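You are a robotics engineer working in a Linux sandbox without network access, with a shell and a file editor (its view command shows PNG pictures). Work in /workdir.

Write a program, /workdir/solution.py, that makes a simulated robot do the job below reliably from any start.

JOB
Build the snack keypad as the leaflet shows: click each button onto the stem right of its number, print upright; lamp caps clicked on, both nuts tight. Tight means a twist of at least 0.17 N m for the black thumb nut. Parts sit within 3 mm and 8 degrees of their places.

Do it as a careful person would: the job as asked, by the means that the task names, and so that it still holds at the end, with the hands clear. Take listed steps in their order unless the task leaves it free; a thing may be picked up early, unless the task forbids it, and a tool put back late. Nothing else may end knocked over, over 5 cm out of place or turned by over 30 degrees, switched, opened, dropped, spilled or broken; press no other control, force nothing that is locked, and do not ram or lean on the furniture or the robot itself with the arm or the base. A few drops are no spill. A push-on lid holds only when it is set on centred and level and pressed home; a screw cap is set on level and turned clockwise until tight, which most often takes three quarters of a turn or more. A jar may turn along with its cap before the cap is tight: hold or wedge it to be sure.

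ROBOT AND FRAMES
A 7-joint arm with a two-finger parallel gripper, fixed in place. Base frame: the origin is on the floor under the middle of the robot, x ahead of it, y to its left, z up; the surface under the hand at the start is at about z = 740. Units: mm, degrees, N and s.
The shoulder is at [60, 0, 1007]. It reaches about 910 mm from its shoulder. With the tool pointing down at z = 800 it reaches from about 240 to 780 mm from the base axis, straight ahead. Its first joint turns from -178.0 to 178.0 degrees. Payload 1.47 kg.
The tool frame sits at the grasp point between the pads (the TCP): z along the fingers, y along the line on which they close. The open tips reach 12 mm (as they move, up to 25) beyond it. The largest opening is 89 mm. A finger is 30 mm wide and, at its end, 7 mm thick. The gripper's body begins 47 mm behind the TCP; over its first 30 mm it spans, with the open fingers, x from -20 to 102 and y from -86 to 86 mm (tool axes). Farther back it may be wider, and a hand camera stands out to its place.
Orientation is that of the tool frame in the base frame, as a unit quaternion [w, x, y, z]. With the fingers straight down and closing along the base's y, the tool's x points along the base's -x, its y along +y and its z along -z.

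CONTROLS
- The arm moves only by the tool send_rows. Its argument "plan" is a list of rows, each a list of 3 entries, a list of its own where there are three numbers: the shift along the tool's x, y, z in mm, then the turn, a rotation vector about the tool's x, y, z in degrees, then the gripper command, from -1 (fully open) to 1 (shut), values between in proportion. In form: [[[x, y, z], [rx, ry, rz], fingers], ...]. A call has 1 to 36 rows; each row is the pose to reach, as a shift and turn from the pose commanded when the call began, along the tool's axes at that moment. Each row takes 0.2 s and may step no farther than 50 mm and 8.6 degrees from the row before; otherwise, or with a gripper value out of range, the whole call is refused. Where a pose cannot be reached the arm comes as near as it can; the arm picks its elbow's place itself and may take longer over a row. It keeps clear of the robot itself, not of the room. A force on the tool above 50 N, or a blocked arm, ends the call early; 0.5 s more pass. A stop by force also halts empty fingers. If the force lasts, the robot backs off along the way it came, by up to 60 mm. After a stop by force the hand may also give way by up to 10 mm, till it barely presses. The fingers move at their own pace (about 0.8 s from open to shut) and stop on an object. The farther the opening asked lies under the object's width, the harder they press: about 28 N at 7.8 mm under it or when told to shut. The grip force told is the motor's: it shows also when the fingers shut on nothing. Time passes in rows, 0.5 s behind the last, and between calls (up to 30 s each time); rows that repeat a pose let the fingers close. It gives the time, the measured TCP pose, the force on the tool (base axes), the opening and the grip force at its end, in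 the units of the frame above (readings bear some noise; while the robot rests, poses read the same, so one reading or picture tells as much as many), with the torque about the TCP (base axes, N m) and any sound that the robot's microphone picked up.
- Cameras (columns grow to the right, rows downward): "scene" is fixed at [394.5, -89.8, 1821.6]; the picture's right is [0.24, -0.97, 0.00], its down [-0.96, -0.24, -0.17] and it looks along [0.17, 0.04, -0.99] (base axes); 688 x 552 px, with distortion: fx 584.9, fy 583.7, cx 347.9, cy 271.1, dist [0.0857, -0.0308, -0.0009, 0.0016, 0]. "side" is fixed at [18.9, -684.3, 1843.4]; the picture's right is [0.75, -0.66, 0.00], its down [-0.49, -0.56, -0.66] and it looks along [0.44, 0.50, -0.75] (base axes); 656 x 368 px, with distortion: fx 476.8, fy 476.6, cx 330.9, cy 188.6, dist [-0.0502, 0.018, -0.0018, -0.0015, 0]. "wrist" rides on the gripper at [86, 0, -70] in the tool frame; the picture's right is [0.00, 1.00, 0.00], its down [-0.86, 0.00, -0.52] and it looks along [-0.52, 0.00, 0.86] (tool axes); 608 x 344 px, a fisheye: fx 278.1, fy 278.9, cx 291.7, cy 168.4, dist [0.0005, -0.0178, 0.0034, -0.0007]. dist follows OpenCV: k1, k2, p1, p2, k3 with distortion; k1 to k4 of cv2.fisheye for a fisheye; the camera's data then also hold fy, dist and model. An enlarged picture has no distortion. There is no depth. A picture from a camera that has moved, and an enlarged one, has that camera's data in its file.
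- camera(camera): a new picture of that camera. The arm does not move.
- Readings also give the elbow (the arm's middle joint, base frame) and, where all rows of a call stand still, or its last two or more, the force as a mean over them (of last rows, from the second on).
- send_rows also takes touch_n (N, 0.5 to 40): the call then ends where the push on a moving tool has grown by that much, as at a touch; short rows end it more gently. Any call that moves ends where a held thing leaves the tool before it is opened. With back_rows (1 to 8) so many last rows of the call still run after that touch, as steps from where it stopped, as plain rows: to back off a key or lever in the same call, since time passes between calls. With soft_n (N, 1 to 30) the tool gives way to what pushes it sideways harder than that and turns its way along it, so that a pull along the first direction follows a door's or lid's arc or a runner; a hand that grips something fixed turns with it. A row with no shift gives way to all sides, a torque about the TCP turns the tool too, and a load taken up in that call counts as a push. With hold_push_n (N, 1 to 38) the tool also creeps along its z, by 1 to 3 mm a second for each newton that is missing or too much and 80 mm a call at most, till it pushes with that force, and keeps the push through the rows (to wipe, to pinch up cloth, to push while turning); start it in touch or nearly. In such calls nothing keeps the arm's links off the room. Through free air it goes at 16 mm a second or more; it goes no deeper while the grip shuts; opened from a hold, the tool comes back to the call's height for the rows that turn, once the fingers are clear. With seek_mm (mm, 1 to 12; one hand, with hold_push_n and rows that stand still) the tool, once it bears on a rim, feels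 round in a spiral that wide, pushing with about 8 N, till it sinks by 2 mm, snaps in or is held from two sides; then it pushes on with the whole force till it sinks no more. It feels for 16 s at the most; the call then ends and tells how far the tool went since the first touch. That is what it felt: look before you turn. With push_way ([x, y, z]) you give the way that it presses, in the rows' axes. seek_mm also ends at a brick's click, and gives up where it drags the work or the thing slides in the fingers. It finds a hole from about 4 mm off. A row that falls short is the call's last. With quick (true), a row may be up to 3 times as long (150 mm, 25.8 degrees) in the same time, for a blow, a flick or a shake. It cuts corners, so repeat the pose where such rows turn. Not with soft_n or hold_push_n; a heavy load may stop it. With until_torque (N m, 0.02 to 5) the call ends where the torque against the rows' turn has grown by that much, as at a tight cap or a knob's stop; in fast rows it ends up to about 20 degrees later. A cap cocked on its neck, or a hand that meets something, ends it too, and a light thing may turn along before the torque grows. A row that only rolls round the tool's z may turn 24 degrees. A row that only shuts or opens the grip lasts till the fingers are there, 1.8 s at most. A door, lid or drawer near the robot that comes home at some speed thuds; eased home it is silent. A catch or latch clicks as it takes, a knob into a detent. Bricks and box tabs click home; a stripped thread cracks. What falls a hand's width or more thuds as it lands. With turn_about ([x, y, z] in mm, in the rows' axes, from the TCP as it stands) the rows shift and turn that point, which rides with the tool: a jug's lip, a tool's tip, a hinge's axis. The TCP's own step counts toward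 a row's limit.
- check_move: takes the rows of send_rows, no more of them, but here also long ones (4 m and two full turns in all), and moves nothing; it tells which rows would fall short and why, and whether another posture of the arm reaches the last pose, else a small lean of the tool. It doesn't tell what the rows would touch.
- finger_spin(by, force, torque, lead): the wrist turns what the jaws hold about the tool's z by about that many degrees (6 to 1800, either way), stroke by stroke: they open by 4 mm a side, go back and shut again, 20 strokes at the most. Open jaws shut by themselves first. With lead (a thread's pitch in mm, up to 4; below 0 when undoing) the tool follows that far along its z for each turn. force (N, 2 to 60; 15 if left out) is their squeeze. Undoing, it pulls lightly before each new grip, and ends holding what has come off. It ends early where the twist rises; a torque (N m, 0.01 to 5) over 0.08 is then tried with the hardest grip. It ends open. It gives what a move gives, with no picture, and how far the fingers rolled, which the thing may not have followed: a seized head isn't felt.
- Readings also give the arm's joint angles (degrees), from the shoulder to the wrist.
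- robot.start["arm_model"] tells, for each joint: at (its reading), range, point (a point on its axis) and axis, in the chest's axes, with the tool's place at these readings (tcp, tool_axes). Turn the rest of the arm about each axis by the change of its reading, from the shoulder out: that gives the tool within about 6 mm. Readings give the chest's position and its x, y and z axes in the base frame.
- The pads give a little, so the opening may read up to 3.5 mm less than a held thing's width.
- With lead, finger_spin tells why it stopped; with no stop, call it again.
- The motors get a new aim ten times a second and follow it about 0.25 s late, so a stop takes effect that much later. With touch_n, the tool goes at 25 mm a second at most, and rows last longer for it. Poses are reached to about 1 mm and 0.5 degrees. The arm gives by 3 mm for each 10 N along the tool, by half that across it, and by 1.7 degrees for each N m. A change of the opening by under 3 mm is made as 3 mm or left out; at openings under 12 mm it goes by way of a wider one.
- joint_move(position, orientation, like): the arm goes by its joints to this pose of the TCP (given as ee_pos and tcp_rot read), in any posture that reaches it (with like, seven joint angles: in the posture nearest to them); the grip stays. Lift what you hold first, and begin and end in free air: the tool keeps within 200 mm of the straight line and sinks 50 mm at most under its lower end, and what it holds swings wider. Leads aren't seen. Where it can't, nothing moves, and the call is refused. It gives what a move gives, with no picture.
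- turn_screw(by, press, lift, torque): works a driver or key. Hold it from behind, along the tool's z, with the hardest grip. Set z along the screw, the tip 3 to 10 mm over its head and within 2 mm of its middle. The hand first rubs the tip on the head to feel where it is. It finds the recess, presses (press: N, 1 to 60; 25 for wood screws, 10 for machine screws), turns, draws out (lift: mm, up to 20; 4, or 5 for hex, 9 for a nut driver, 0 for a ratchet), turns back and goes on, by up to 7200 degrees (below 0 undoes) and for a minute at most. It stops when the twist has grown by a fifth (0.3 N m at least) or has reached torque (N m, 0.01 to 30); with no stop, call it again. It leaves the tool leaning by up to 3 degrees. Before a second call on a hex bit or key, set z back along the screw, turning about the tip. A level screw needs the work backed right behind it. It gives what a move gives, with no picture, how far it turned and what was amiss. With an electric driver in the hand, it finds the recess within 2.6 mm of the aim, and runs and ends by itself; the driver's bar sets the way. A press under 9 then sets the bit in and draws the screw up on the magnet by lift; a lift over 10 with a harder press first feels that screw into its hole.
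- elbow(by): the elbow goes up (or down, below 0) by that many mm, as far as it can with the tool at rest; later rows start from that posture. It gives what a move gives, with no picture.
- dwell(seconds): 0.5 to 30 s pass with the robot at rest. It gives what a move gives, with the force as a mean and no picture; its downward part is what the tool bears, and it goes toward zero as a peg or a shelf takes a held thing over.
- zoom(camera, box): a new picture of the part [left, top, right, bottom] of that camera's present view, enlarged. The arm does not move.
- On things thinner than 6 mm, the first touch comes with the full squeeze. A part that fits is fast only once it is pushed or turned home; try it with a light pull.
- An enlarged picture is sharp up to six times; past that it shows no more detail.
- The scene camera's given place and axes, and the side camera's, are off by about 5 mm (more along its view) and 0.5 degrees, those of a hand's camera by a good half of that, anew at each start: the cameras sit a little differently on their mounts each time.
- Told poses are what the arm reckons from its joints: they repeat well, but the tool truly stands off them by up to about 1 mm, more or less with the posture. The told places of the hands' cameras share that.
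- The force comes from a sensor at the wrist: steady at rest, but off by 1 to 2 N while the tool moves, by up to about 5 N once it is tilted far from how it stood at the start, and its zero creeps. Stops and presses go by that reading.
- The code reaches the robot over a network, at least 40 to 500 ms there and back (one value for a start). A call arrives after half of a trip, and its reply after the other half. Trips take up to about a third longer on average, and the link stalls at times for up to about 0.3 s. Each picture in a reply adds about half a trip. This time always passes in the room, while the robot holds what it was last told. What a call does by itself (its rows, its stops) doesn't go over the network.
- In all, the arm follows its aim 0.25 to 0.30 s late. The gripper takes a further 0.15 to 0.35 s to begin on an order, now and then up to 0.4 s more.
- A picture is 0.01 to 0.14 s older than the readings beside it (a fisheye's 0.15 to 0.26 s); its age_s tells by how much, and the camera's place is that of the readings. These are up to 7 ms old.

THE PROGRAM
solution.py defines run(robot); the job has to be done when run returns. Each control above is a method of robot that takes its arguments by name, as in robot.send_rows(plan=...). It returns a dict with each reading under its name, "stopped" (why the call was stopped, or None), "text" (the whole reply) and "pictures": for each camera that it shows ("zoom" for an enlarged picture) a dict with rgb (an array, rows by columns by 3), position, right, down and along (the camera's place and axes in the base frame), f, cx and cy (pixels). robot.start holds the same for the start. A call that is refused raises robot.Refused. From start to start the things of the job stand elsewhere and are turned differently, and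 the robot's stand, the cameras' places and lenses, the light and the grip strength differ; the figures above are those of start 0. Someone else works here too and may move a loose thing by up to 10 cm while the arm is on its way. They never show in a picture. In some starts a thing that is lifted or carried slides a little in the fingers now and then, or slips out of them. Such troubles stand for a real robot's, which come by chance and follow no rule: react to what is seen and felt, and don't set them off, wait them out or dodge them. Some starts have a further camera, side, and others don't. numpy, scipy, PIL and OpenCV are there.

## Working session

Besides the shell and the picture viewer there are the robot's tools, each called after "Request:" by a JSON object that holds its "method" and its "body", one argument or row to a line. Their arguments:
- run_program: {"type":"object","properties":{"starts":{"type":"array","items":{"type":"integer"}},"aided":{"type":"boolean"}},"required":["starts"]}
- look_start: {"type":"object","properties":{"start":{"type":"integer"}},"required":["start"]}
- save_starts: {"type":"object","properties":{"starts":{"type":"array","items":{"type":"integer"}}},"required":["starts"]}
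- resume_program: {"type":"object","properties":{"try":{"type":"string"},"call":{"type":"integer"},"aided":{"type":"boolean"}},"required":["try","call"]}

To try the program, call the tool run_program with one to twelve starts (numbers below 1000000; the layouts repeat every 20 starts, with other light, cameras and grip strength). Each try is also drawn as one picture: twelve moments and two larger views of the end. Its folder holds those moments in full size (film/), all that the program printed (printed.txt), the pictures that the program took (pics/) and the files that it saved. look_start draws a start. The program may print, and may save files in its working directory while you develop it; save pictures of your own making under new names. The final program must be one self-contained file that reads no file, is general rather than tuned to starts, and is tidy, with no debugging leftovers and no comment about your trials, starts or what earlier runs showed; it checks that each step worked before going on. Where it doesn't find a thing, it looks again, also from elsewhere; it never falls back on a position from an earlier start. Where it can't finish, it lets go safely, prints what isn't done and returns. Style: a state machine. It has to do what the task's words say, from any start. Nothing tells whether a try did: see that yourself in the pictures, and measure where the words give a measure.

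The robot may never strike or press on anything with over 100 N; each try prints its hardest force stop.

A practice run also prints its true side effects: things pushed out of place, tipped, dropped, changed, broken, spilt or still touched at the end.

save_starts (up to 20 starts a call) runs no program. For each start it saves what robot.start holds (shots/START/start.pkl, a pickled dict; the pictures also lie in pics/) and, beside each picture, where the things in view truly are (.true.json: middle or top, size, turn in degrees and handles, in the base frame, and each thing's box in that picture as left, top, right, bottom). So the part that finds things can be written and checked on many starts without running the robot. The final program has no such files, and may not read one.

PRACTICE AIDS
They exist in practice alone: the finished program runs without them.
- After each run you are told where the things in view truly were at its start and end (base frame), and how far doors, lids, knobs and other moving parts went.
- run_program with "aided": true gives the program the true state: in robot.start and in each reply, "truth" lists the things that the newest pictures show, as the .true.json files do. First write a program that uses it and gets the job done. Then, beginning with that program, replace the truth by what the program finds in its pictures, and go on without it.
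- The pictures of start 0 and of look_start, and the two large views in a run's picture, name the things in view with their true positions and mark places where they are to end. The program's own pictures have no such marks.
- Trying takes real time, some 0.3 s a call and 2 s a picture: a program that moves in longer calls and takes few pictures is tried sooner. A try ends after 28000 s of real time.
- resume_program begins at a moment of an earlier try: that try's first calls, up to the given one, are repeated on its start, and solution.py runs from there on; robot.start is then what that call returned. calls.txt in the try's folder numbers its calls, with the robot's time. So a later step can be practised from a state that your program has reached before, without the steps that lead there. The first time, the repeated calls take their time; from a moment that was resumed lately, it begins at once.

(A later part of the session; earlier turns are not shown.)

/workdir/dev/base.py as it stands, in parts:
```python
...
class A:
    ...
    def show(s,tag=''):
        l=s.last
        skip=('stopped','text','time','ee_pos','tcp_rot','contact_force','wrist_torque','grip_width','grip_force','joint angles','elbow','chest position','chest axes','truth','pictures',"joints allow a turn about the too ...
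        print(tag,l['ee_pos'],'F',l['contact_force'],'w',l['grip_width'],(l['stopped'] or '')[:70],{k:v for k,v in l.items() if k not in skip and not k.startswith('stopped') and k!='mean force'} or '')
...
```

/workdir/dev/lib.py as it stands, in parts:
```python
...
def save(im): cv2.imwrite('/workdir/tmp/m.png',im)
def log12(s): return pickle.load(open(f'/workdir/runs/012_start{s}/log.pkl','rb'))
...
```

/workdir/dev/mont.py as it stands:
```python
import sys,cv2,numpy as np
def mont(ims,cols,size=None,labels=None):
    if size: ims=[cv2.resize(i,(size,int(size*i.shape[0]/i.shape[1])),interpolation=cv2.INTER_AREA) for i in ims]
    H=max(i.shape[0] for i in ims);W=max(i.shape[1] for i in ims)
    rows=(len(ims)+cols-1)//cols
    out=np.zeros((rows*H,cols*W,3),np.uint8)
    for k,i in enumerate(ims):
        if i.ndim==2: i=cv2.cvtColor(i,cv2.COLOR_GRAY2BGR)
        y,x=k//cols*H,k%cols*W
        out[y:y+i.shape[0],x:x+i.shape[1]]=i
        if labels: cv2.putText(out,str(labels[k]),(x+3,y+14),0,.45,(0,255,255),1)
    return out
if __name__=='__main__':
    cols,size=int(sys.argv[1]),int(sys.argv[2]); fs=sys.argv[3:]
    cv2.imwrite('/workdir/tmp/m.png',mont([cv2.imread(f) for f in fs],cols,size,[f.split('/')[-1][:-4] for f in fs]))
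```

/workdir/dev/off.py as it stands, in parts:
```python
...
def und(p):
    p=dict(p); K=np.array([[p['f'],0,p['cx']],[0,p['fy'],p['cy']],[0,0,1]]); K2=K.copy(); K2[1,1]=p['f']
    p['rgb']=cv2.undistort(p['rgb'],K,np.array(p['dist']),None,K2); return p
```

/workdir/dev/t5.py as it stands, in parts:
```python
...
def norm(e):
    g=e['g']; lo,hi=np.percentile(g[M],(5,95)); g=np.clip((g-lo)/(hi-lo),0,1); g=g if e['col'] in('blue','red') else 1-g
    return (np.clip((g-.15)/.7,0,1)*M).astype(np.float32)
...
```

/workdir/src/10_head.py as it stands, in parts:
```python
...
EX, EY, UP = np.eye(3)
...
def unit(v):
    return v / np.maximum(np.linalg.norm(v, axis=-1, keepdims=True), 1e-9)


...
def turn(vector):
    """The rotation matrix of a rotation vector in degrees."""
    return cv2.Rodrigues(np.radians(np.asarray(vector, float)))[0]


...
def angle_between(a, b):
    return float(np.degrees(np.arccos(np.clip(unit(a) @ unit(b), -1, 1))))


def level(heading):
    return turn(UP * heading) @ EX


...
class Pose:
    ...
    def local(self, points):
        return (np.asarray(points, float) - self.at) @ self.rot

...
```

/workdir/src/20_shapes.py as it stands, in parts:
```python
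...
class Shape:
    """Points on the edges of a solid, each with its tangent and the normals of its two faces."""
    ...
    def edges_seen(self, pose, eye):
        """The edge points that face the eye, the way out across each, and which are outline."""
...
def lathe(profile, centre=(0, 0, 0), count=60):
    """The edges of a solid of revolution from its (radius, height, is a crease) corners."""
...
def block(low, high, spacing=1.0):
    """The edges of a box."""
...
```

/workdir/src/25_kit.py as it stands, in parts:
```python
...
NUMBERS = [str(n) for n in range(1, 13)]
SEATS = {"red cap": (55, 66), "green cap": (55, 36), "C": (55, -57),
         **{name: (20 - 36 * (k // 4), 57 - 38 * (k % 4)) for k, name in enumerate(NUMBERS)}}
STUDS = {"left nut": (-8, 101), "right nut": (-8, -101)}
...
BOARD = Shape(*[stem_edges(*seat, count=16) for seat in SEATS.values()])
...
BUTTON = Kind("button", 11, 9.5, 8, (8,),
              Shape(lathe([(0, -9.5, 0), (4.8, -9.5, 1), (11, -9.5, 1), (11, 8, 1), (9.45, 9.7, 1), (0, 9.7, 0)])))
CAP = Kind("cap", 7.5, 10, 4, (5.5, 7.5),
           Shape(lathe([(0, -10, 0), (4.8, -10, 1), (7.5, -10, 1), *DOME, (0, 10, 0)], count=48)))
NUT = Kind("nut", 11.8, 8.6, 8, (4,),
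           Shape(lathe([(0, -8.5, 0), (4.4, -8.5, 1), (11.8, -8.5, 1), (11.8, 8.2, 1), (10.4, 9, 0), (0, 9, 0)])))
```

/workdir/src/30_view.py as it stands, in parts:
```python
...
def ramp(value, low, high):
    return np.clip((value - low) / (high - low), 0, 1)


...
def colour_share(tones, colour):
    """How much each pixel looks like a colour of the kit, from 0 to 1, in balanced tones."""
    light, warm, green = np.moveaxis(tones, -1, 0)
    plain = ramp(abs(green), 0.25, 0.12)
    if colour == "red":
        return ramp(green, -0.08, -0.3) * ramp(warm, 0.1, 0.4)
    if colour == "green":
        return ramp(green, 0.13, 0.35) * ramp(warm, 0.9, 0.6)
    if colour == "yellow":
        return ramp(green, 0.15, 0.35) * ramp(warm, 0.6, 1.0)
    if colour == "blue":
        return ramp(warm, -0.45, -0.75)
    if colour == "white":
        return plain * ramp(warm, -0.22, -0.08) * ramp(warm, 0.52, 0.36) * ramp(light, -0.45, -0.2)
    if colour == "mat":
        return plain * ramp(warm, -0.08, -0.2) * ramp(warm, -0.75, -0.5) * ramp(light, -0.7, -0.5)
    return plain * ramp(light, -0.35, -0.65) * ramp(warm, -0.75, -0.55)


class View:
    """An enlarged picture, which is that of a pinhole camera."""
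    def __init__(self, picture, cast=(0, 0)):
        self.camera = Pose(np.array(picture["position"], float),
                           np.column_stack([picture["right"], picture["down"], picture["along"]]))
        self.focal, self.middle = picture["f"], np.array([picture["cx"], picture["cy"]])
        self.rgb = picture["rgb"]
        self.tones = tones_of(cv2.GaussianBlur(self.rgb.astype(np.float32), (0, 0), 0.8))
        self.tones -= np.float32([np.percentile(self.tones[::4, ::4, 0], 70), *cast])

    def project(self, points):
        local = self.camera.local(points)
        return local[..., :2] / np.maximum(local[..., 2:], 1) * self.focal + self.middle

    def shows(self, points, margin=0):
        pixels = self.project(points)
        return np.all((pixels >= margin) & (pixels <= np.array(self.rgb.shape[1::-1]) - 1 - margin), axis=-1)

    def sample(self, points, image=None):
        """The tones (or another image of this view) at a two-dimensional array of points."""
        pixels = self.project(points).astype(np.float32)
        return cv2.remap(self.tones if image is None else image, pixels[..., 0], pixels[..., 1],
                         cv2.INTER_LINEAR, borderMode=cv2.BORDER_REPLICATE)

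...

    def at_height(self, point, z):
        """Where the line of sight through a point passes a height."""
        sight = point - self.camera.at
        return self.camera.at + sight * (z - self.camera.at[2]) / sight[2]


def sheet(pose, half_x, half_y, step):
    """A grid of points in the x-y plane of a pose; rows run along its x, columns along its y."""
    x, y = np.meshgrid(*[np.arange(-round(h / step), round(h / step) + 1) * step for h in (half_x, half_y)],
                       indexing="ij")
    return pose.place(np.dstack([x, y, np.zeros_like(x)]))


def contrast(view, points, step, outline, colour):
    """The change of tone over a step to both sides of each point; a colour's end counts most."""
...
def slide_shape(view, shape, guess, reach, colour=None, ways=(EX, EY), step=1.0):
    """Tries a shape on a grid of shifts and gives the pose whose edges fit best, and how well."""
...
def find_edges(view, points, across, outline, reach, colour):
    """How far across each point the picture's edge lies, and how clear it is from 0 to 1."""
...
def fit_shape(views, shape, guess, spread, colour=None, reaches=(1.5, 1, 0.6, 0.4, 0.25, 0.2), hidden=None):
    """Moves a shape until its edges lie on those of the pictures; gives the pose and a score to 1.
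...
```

```bash
cd /workdir; cat >> src/25_kit.py <<'E'

COLOURS = {"red cap": "red", "green cap": "green", "C": "red", "left nut": "black", "right nut": "black",
           **{name: ("blue", "white", "yellow")[k // 4] for k, name in enumerate(NUMBERS)}}
KINDS = {name: CAP if "cap" in name else NUT if "nut" in name else BUTTON for name in COLOURS}

# The plate's frame is the board's, raised to the plate's top face.
PLATE_HALF, PLATE_THICK = (75, 115), 3.0
HANDLE, HANDLE_HALF, HANDLE_TOP = (55, -8), (9, 26), 17.0
MAT_TOP, TABLE_TOP = -24.0, -32.0


def hole_edges(x, y, radius):
    return lathe([(radius + 1, -PLATE_THICK, 0), (radius, -PLATE_THICK, 0), (radius, 0, 0), (radius + 1, 0, 0)],
                 (x, y, 0), count=round(3 * radius))


PLATE = Shape(block((-PLATE_HALF[0], -PLATE_HALF[1], -PLATE_THICK), (*PLATE_HALF, 0), spacing=3),
              *[hole_edges(*seat, KINDS[name].radius + 1) for name, seat in SEATS.items()],
              *[hole_edges(*stud, 4) for stud in STUDS.values()])
E
cat > src/35_parts.py <<'E'


# ---------------------------------------------------------------- finding and reading parts

def print_pattern(name, angle, step, size):
    """A print turned by an angle, laid out like a sheet(), with no mean and unit length."""
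    loops = []
    for loop in PRINTS[name].split("/"):
        right, up = np.array([corner.split(",") for corner in loop.split()], float).T / 10
        x, y, _ = turn(UP * angle) @ np.array([up, -right, 0 * up])
        loops.append(np.round((np.column_stack([y, x]) / step + size // 2) * 16).astype(np.int32))
    pattern = cv2.fillPoly(np.zeros((size, size), np.uint8), loops, 255, cv2.LINE_AA, 4).astype(np.float32)
    disc = np.hypot(*(np.indices(pattern.shape) - size // 2)) <= size // 2
    pattern = (pattern - pattern[disc].mean()) * disc
    return pattern / np.linalg.norm(pattern)


def read_print(view, pose, colour):
    """A button's name and its pose turned to match the print, or None where no print is made out."""
    step, size = 0.12, 127
    face = view.sample(sheet(pose @ Pose(UP * 9.7), 8.8, 8.8, step), view.rgb.astype(np.float32).mean(axis=2))
    disc = np.hypot(*(np.indices(face.shape) - len(face) // 2)) <= len(face) // 2
    face = (face - np.median(face[disc])) * disc * (1 if colour in ("red", "blue") else -1)
    face = (face / (np.linalg.norm(face[disc] - face[disc].mean()) + 1e-6)).astype(np.float32)

    def rate(name, angle):
        return cv2.matchTemplate(face, print_pattern(name, angle, step, size), cv2.TM_CCORR).max(), name, angle

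    names = [name for name in PRINTS if COLOURS[name] == colour]
    rough = sorted((rate(name, angle) for name in names for angle in range(0, 360, 8)), reverse=True)
    score, name, angle = max(rate(name, angle + d) for _, name, angle in rough[:4] for d in np.arange(-4, 4.1, 0.5))
    return (name, pose @ Pose(np.zeros(3), turn(UP * angle))) if score > 0.72 else None


def toward(axis, rot=np.eye(3)):
    """An orientation turned the shortest way until its z lies along an axis."""
    hinge = np.cross(rot[:, 2], axis)
    hinge = unit(hinge) if np.linalg.norm(hinge) > 1e-6 else rot[:, 0]
    return turn(hinge * angle_between(rot[:, 2], axis)) @ rot


def agreement(views, kind, pose, colour):
    """How well a part at a pose explains the pictures: its colour ends at its outline, its creases show."""
    marks = []
    for view in views:
        points, across, outline = kind.shape.edges_seen(pose, view.camera.at)
        edge = contrast(view, points[:, None], across[:, None] * 0.6, True, colour)[:, 0]
        offset, clear = find_edges(view, points, across, outline, 0.25, None)
        sharp = clear * np.exp(-(offset / 0.3) ** 2)
        marks.append(np.mean((0.7 * np.minimum(edge, 0.8) + 0.4 * sharp)[outline])
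                     + 0.3 * np.sum(sharp[~outline] - 0.3) / outline.sum())
    return float(np.mean(marks))


def rough_poses(view, kinds, colour, near):
    """The likeliest ways in which a part rests near a point, judged from one view from above."""
    axes = [UP] + [level(a) for a in range(0, 360, 15)] + [level(a) * 0.45 + UP for a in range(0, 360, 45)]
    tried = [(*slide_shape(view, kind.shape, Pose(near, toward(axis)), 6, colour), kind)
             for kind in kinds for axis in axes]
    return [(kind, pose) for pose, _, kind in sorted(tried, key=lambda t: -t[1])[:5]]


def locate(views, guesses, colour):
    """The kind and pose that fit the views best, and their agreement. The first view is from above."""
    found = []
    for kind, guess in guesses:
        for flip in (0, 180):
            pose = guess @ Pose(np.zeros(3), turn(EX * flip))
            pose, _ = fit_shape(views[:1], kind.shape, pose, (2, 2, 0.5, 5, 5, 8), colour, (1, 0.6, 0.4))
            if len(views) > 1:
                ways = unit(pose.at - views[0].camera.at) * 1.5, unit(np.cross(pose.at - views[1].camera.at, UP)) / 5
                pose, _ = slide_shape(views[1], kind.shape, pose, 8, colour, ways)
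            pose, _ = fit_shape(views, kind.shape, pose, (2, 2, 3, 8, 8, 8), colour)
            found.append((agreement(views, kind, pose, colour), kind, pose))
    score, kind, pose = max(found, key=lambda f: f[0])
    return kind, pose, score


class Map:
    """Pictures laid flat on one height, a mm to a cell; rows run along x and columns along y."""

    def __init__(self, views, middle, half_x, half_y):
        self.views, self.points = views, sheet(Pose(np.array(middle, float)), half_x, half_y, 1.0)
        self.tones = np.zeros(self.points.shape, np.float32)
        self.covered = np.zeros(self.points.shape[:2], bool)
        for view in views:
            shown = view.shows(self.points, 2)
            self.tones[shown] = view.sample(self.points)[shown] + [view.exposure - views[0].exposure, 0, 0]
            self.covered |= shown

    def mask(self, colour):
        return (colour_share(self.tones, colour) > 0.5) & self.covered

    def patches(self, mask, close=5, thin=7):
        """The cells of each solid patch of a mask, largest first."""
        mask = mask.astype(np.uint8)
        for operation, size in ((cv2.MORPH_CLOSE, close), (cv2.MORPH_OPEN, thin)):
            mask = cv2.morphologyEx(mask, operation, cv2.getStructuringElement(cv2.MORPH_ELLIPSE, (size, size)))
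        cells = ndimage.value_indices(ndimage.label(mask)[0], ignore_value=0)
        return sorted(cells.values(), key=lambda c: -len(c[0]))

    def rectangle(self, cells, z):
        """The pose and half sizes of the rectangle round a patch that lies at height z; y is its long way."""
        points = self.views[0].at_height(self.points[cells], z)
        (x, y), sides, angle = cv2.minAreaRect(points[:, :2].astype(np.float32))
        yaw = (angle + (90 if sides[0] > sides[1] else 0) + 90) % 180 - 90
        return Pose(np.array([x, y, z]), turn(UP * yaw)), np.sort(sides) / 2

    def mat_cells(self):
        _, warm, green = np.moveaxis(self.tones, -1, 0)
        patches = self.patches((warm > -0.6) & (warm < -0.05) & (abs(green) < 0.15) & self.covered, 3, 15)
        return patches[0] if patches else None

    def best_view(self, point):
        return min(self.views, key=lambda v: np.linalg.norm(v.project(point) - np.array(v.rgb.shape[1::-1]) / 2))

    def panel(self, colour, shape, z, allowed=True):
        """The pose of the board or the plate, found by its colour, size and edges; or None."""
        for cells in self.patches(self.mask(colour) & allowed, 9, 9)[:4]:
            pose, half = self.rectangle(cells, z)
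            if np.all(abs(half - PLATE_HALF) < 22):
                view = self.best_view(pose.at)
                turned = [pose @ Pose(np.zeros(3), turn(UP * a)) for a in (0, 180)]
                pose, _ = max((slide_shape(view, shape, p, 16) for p in turned), key=lambda t: t[1])
                return fit_shape(self.views, shape, pose, (3, 3, 0.01, 0.01, 0.01, 3), reaches=(2, 1, 0.6))[0]
        return None

    def things(self, allowed):
        """The (colour, place) of each patch like a part, and the cells of each larger patch."""
        masks = {colour: self.mask(colour) & allowed for colour in sorted(set(COLOURS.values()))}
        large = [c for c in self.patches(np.any(list(masks.values()), axis=0), 5, 5) if len(c[0]) > 3500]
        free = np.ones_like(self.covered)
        for cells in large:
            free[cells] = False
        spots = []
        for colour, mask in masks.items():
            for cells in self.patches(mask & free, 5, 9):
                if len(cells[0]) > 110:
                    points = self.points[cells]
                    count = 2 if np.ptp(points, axis=0).max() > 41 and len(points) > 700 else 1
                    order = np.argsort(points[:, np.ptp(points, axis=0).argmax()])
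                    spots += [(colour, points[share].mean(axis=0)) for share in np.array_split(order, count)]
        return spots, large
E
python3 - <<'E'
s=open('/workdir/src/30_view.py').read()
s=s.replace('''        self.tones -= np.float32([np.percentile(self.tones[::4, ::4, 0], 70), *cast])
''','''        self.exposure = float(np.percentile(self.tones[::4, ::4, 0], 60))
        self.tones -= np.float32([self.exposure, *cast])
''')
s=s.replace('''    def at_height(self, point, z):
        """Where the line of sight through a point passes a height."""
        sight = point - self.camera.at
        return self.camera.at + sight * (z - self.camera.at[2]) / sight[2]''','''    def at_height(self, points, z):
        """Where the lines of sight through points pass a height."""
        sight = points - self.camera.at
        return self.camera.at + sight * (z - self.camera.at[2]) / sight[..., 2:]''')
s=s.replace('''    if colour == "mat":
        return plain * ramp(warm, -0.08, -0.2) * ramp(warm, -0.75, -0.5) * ramp(light, -0.7, -0.5)
''','')
open('/workdir/src/30_view.py','w').write(s)
E
cat > dev/t7.py <<'E'
import sys; sys.path.insert(0,'dev')
from lib import *
from off import und
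ims=[]
BG=dict(red=(0,0,255),green=(0,255,0),yellow=(0,255,255),blue=(255,0,0),white=(255,255,255),black=(0,0,0))
def do(views,T,tag):
    t=time.time(); m=Map(views,(600,0,758),400,750)
    cells=m.mat_cells(); med=np.median(m.tones[cells],0); shift=med-[0,-.3,.02]; m.tones-=shift.astype(np.float32)
    mat,half=m.rectangle(cells,748)
    L=mat.local(m.points); ok=(L[...,0]<half[0]+12)&(abs(L[...,1])<half[1]+200)
    b=m.panel('green',BOARD,772,ok); p=m.panel('white',PLATE,765,ok)
    for q in (b,p):
        if q is not None: ok&=np.any(abs(q.local(views[0].at_height(m.points,q.at[2]))[...,:2])>np.array(PLATE_HALF)+8,axis=-1)
    spots,large=m.things(ok)
    pl=np.array([t for t in T if 'plate' in t['name']][0]['centre'])
    print(tag,shift,'mat',half,round(mat.yaw,1),'b',b and (b.at-pl+[45,285,0],round(b.yaw,1)),'p',p and (p.at-pl,round(p.yaw,1)),len(spots),len(large),round(time.time()-t,1))
    im=np.full(m.tones.shape,110,np.uint8)
    for c in BG: im[m.mask(c)&ok]=BG[c]
    im[~ok]//=2
    for c in large: im[c]=im[c]//2+np.uint8([60,0,60])
    for c,P in spots: cv2.circle(im,(int(P[1]+750),int(P[0]-200)),22,BG[c],2)
    ims.append(im[::-1,::-1].copy())
for s in (1,25,31,52,19):
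    L=log12(s); do([View(l['pic']) for l in L[1:7]],L[0]['truth'],s)
L=log12(52); do([View(und(L[0]['pic']))],L[0]['truth'],'full')
save(mont(ims,2,950))
E
python3 dev/t7.py
```

```text
1 [-0.02  0.07 -0.02] mat [160.87 442.42] -0.6 b (array([ 3.37, -6.84,  0.  ]), -0.6) p (array([ 7.28, -5.39, -7.  ]), -0.6) 20 4 1.4
25 [-0.03  0.04 -0.01] mat [160.34 439.23] -0.1 b (array([10.88, -1.99,  0.  ]), -0.1) p (array([12.38, -1.13, -7.  ]), -0.0) 34 3 1.3
31 [-0.02 -0.06  0.01] mat [159.28 437.31] 0.5 b (array([-6.89, -1.76, -0.  ]), 0.5) p (array([-9.31, -3.4 , -7.  ]), 0.4) 18 4 1.3
52 [-0.04  0.05 -0.  ] mat [158.93 437.14] -0.4 b (array([-1.41, -3.79, -0.  ]), -0.4) p (array([ 1.05, -4.98, -7.  ]), -0.4) 19 3 1.3
19 [-0.02  0.03 -0.  ] mat [159.93 439.21] -0.3 b (array([-6.72,  4.49, -0.  ]), -0.3) p (array([-4.4 ,  4.55, -7.  ]), -0.3) 23 4 1.3
full [ 0.01  0.05 -0.  ] mat [158.33 435.68] -0.4 b (array([-0.76, -3.  , -0.  ]), -0.4) p (array([ 1.53, -4.06, -7.  ]), -0.4) 24 5 0.8
```

View /workdir/tmp/m.png

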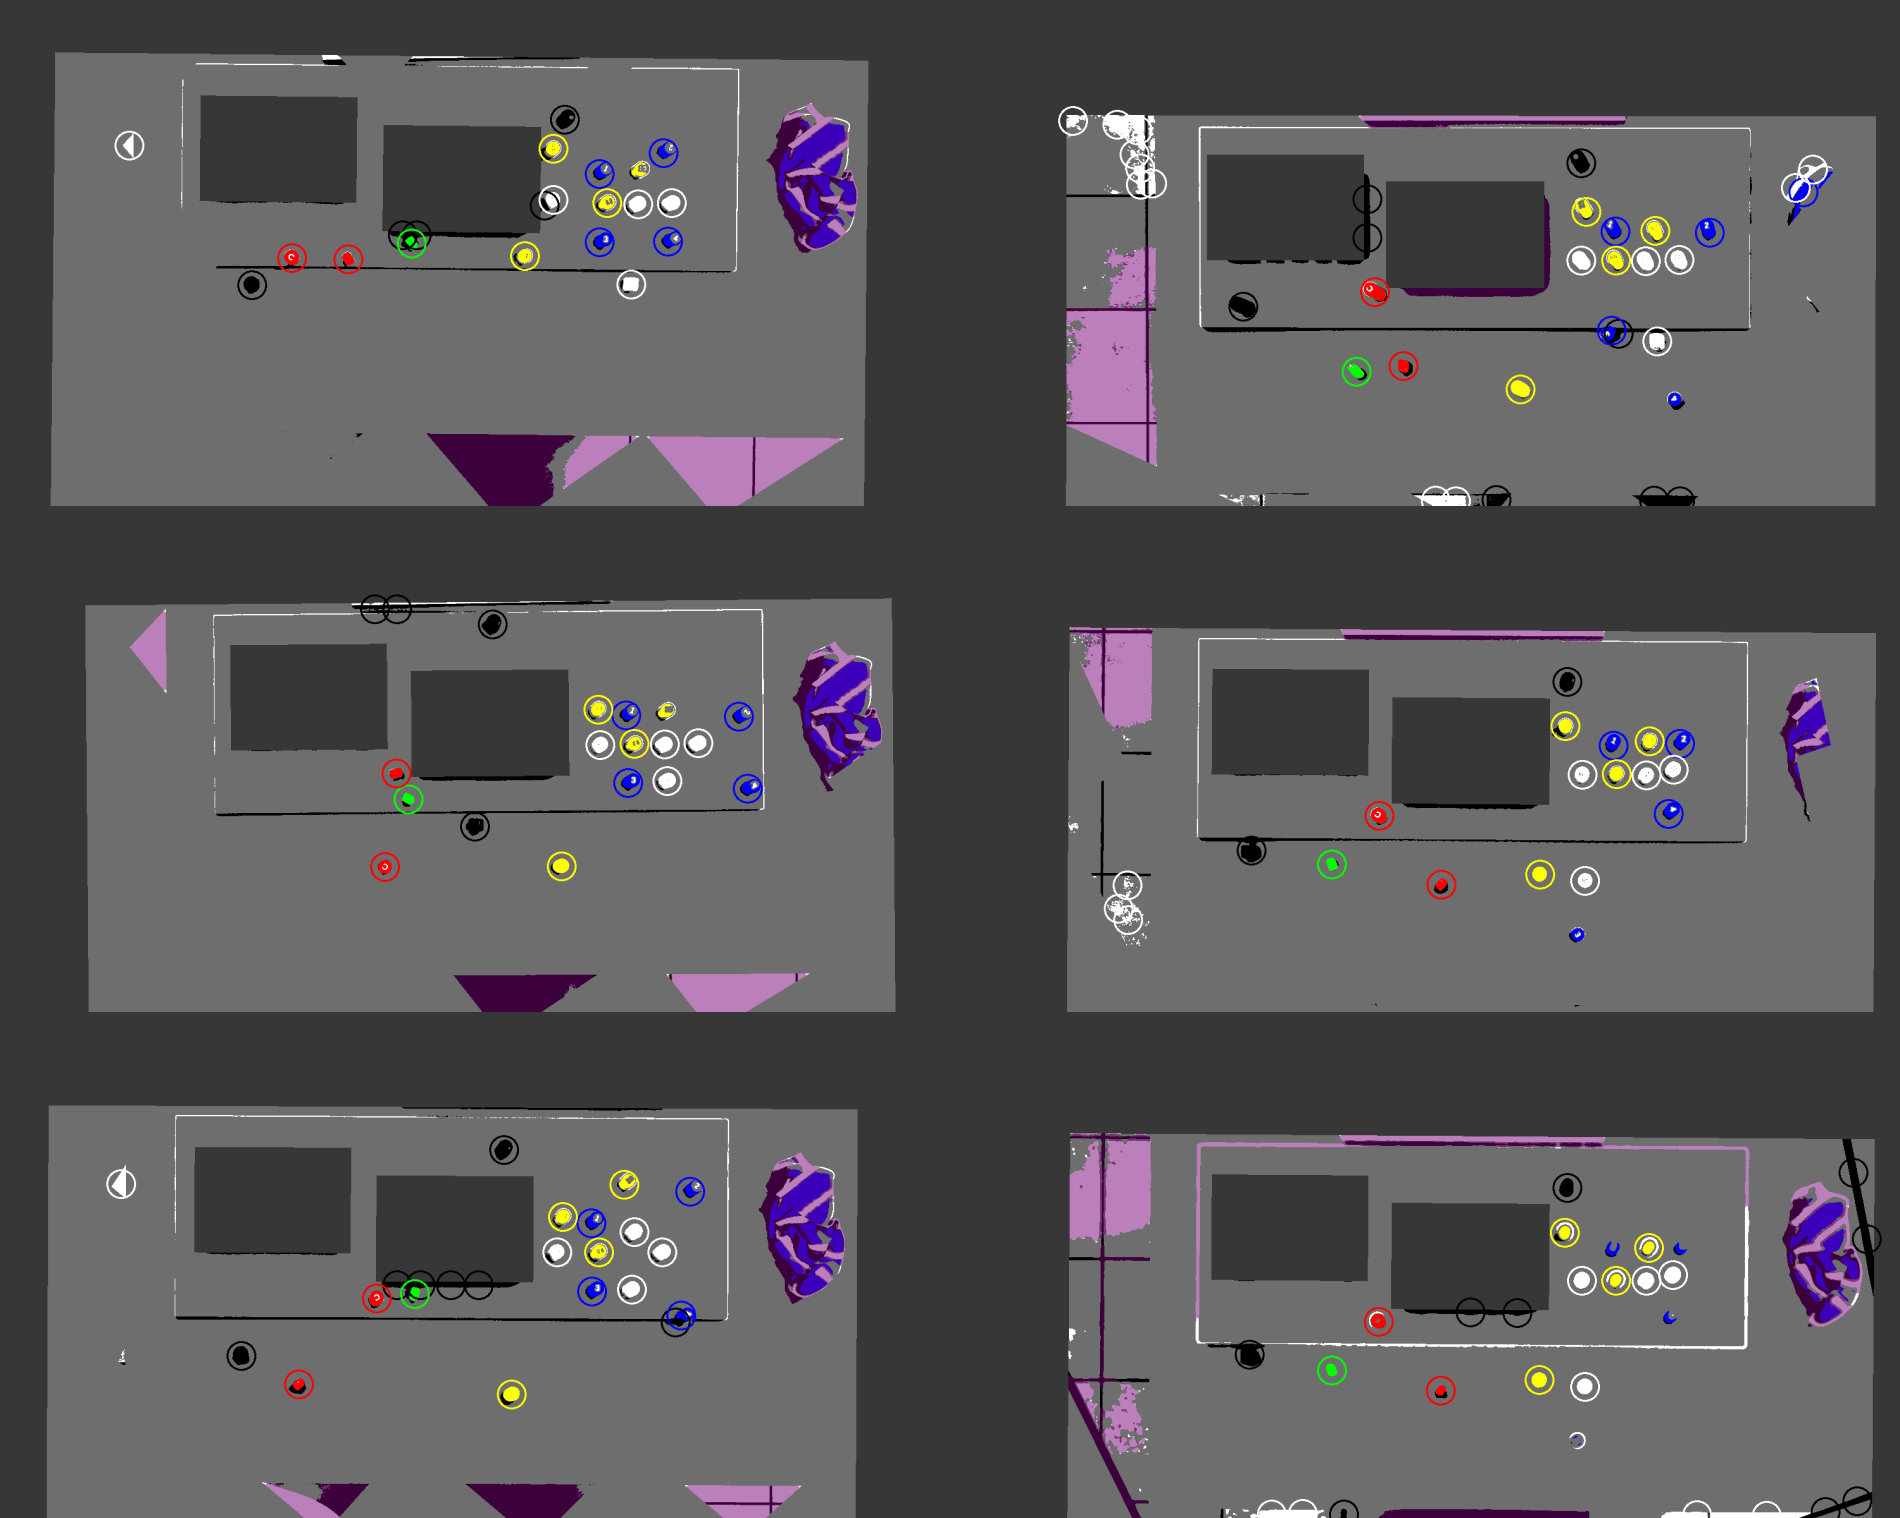

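```bash
cd /workdir; python3 - <<'E'
s=open('/workdir/src/35_parts.py').read()
a=s.index('    def things(self, allowed)')
s=s[:a]+'''    def clutter(self, allowed):
        """The cells of each large thing that is neither table nor mat."""
        odd = np.any([self.mask(colour) for colour in set(COLOURS.values())], axis=0)
        return [cells for cells in self.patches(odd & allowed, 9, 31) if len(cells[0]) > 2500]

    def spots(self, allowed):
        """The colour, place and clearness of each patch of a part's size, clearest first."""
        disc = cv2.getStructuringElement(cv2.MORPH_ELLIPSE, (19, 19)).astype(np.float32)
        peaks = []
        for colour in sorted(set(COLOURS.values())):
            share = (colour_share(self.tones, colour) * (self.covered & allowed)).astype(np.float32)
            inside = cv2.GaussianBlur(cv2.filter2D(share, -1, disc / disc.sum()), (0, 0), 2)
            smooth = np.pad(cv2.blur(share, (7, 7)), 24)
            for cell in np.argwhere((inside > 0.25) & (inside == cv2.dilate(inside, disc))):
                ring = np.array([smooth[tuple(cell + 24 + np.int32(level(a)[:2] * 23))] for a in range(0, 360, 20)])
                clear = inside[tuple(cell)] - ring.mean() - 0.7 * np.minimum(ring[:9], ring[9:]).max()
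                peaks.append((clear * (0.7 if colour in ("white", "black") else 1), colour, self.points[tuple(cell)]))
        spots = []
        for clear, colour, point in sorted(peaks, key=lambda p: -p[0]):
            if clear > 0.25 and all(np.linalg.norm(point - other) > 19 for _, other, _ in spots):
                spots.append((colour, point, float(clear)))
        return spots
'''
open('/workdir/src/35_parts.py','w').write(s)
s=open('/workdir/src/30_view.py').read()
s=s.replace('''    if colour == "white":
        return plain * ramp(warm, -0.22, -0.08) * ramp(warm, 0.52, 0.36) * ramp(light, -0.45, -0.2)
    return plain * ramp(light, -0.35, -0.65) * ramp(warm, -0.75, -0.55)
''','''    grey = ramp(warm, -0.22, -0.08) * ramp(warm, 0.52, 0.36)
    if colour == "white":
        return plain * grey * ramp(light, -0.4, -0.15)
    return plain * ramp(light - 0.35 * grey, -0.55, -0.85) * ramp(warm, -0.75, -0.55)
''')
open('/workdir/src/30_view.py','w').write(s)
s=open('/workdir/dev/t7.py').read()
s=s.replace("spots,large=m.things(ok)","large=m.clutter(ok); cl=np.zeros(ok.shape,np.uint8)\n    for c in large: cl[c]=1\n    spots=m.spots(ok&(cv2.dilate(cl,np.ones((25,25)))==0))")
s=s.replace("for c,P in spots: cv2.circle(im,(int(P[1]+750),int(P[0]-200)),22,BG[c],2)\n    ims.append(im[::-1,::-1].copy())","""im=im[::-1,::-1].copy()
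    for c,P,k in spots: o=(int(750-P[1]),int(1000-P[0])); cv2.circle(im,o,22,BG[c],2); cv2.putText(im,str(int(k*100)),(o[0]-12,o[1]-24),0,.6,(255,255,0),2)
    ims.append(im[100:])""")
open('/workdir/dev/t7.py','w').write(s)
E
python3 dev/t7.py | cut -c1-30,140-
```

```text
Traceback (most recent call last):
  File "/workdir/dev/t7.py", line 27, in <module>
    L=log12(s); do([View(l['pic']) for l in L[1:7]],L[0]['truth'],s)
                ~~^^^^^^^^^^^^^^^^^^^^^^^^^^^^^^^^^^^^^^^^^^^^^^^^^^
  File "/workdir/dev/t7.py", line 16, in do
    spots=m.spots(ok&(cv2.dilate(cl,np.ones((25,25)))==0))
  File "SRC", line 518, in spots
cv2.error: OpenCV(4.12.0) /io/opencv/modules/imgproc/src/morph.simd.hpp:649: error: (-215:Assertion failed) _kernel.type() == CV_8U in function 'MorphFilter'
```

View /workdir/tmp/m.png

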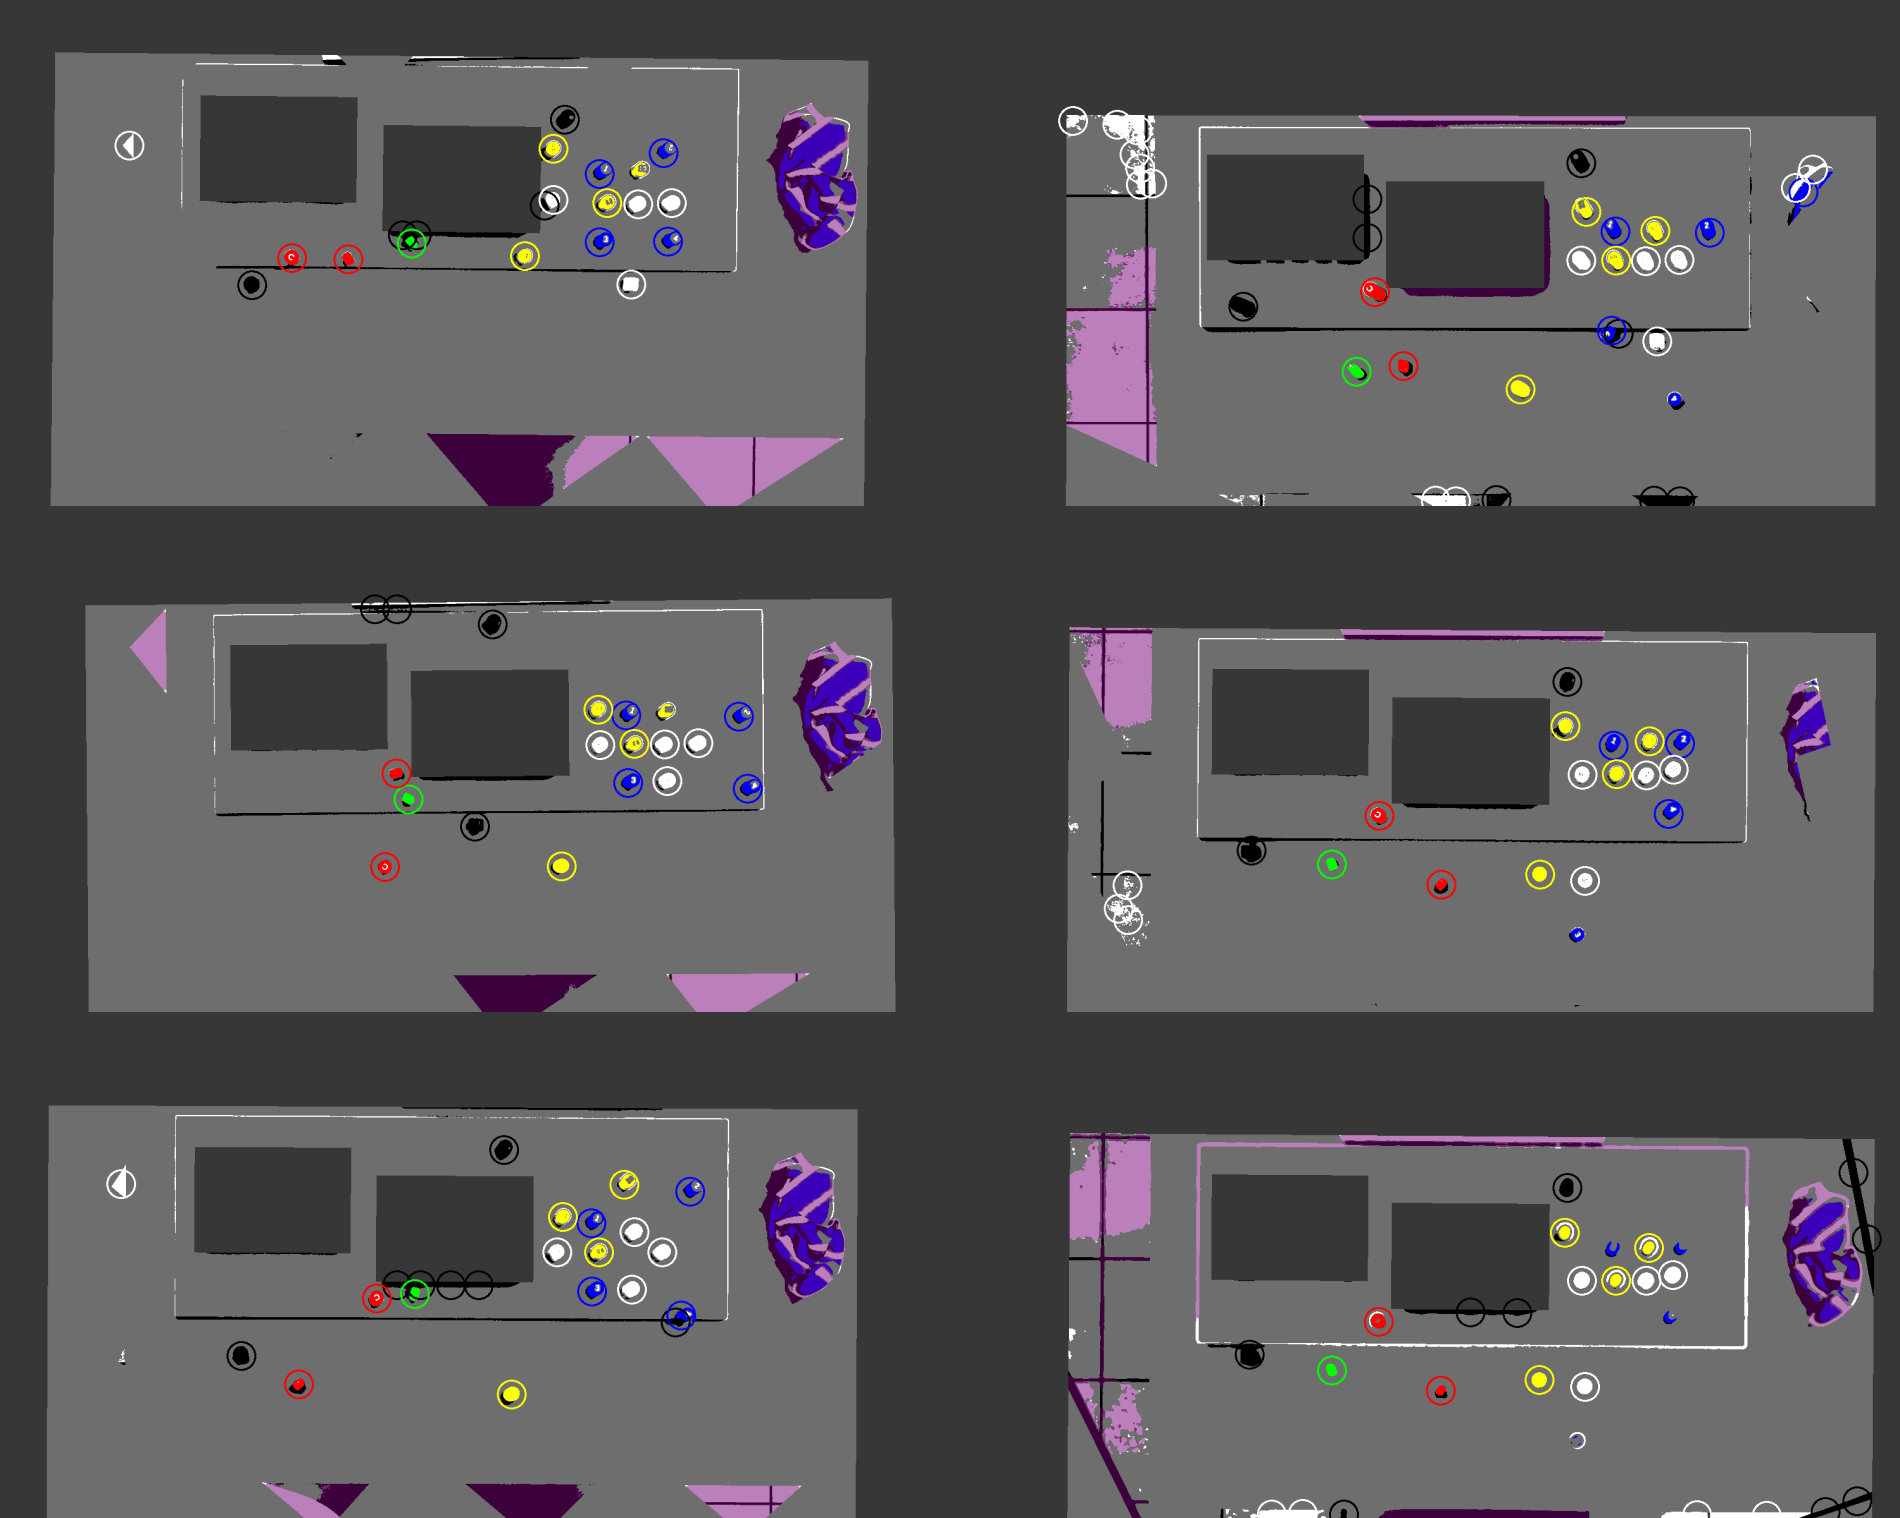

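```bash
cd /workdir; ls; ls src dev; cat dev/build.sh; wc -l src/*
```

```text
__pycache__
dev
pics
runs
shots
solution.py
src
start0
tmp
dev:
ba1.py
ba2.py
base.py
build.sh
e1.py
e10.py
e2.py
e3.py
e4.py
e5.py
e6.py
e7.py
e8.py
e9.py
lib.py
mk.sh
mont.py
off.py
ov1.py
pl1.py
t1.py
t2.py
t3.py
t4.py
t5.py
t6.py
t7.py
v1.py
v2.py
v3.py
v4.py
v5.py
v6.py
v7.py
v8.py

src:
10_head.py
20_shapes.py
25_kit.py
26_prints.py
30_view.py
35_parts.py
40_calib.py
60_arm.py
#!/bin/bash
# build.sh [extra files]: src/*.py + extras -> solution.py
cd /workdir; cat src/*.py "$@" > solution.py; python3 -m py_compile solution.py && wc -l solution.py
   85 src/10_head.py
   59 src/20_shapes.py
   61 src/25_kit.py
   37 src/26_prints.py
  135 src/30_view.py
  149 src/35_parts.py
   23 src/40_calib.py
  146 src/60_arm.py
  695 total
```

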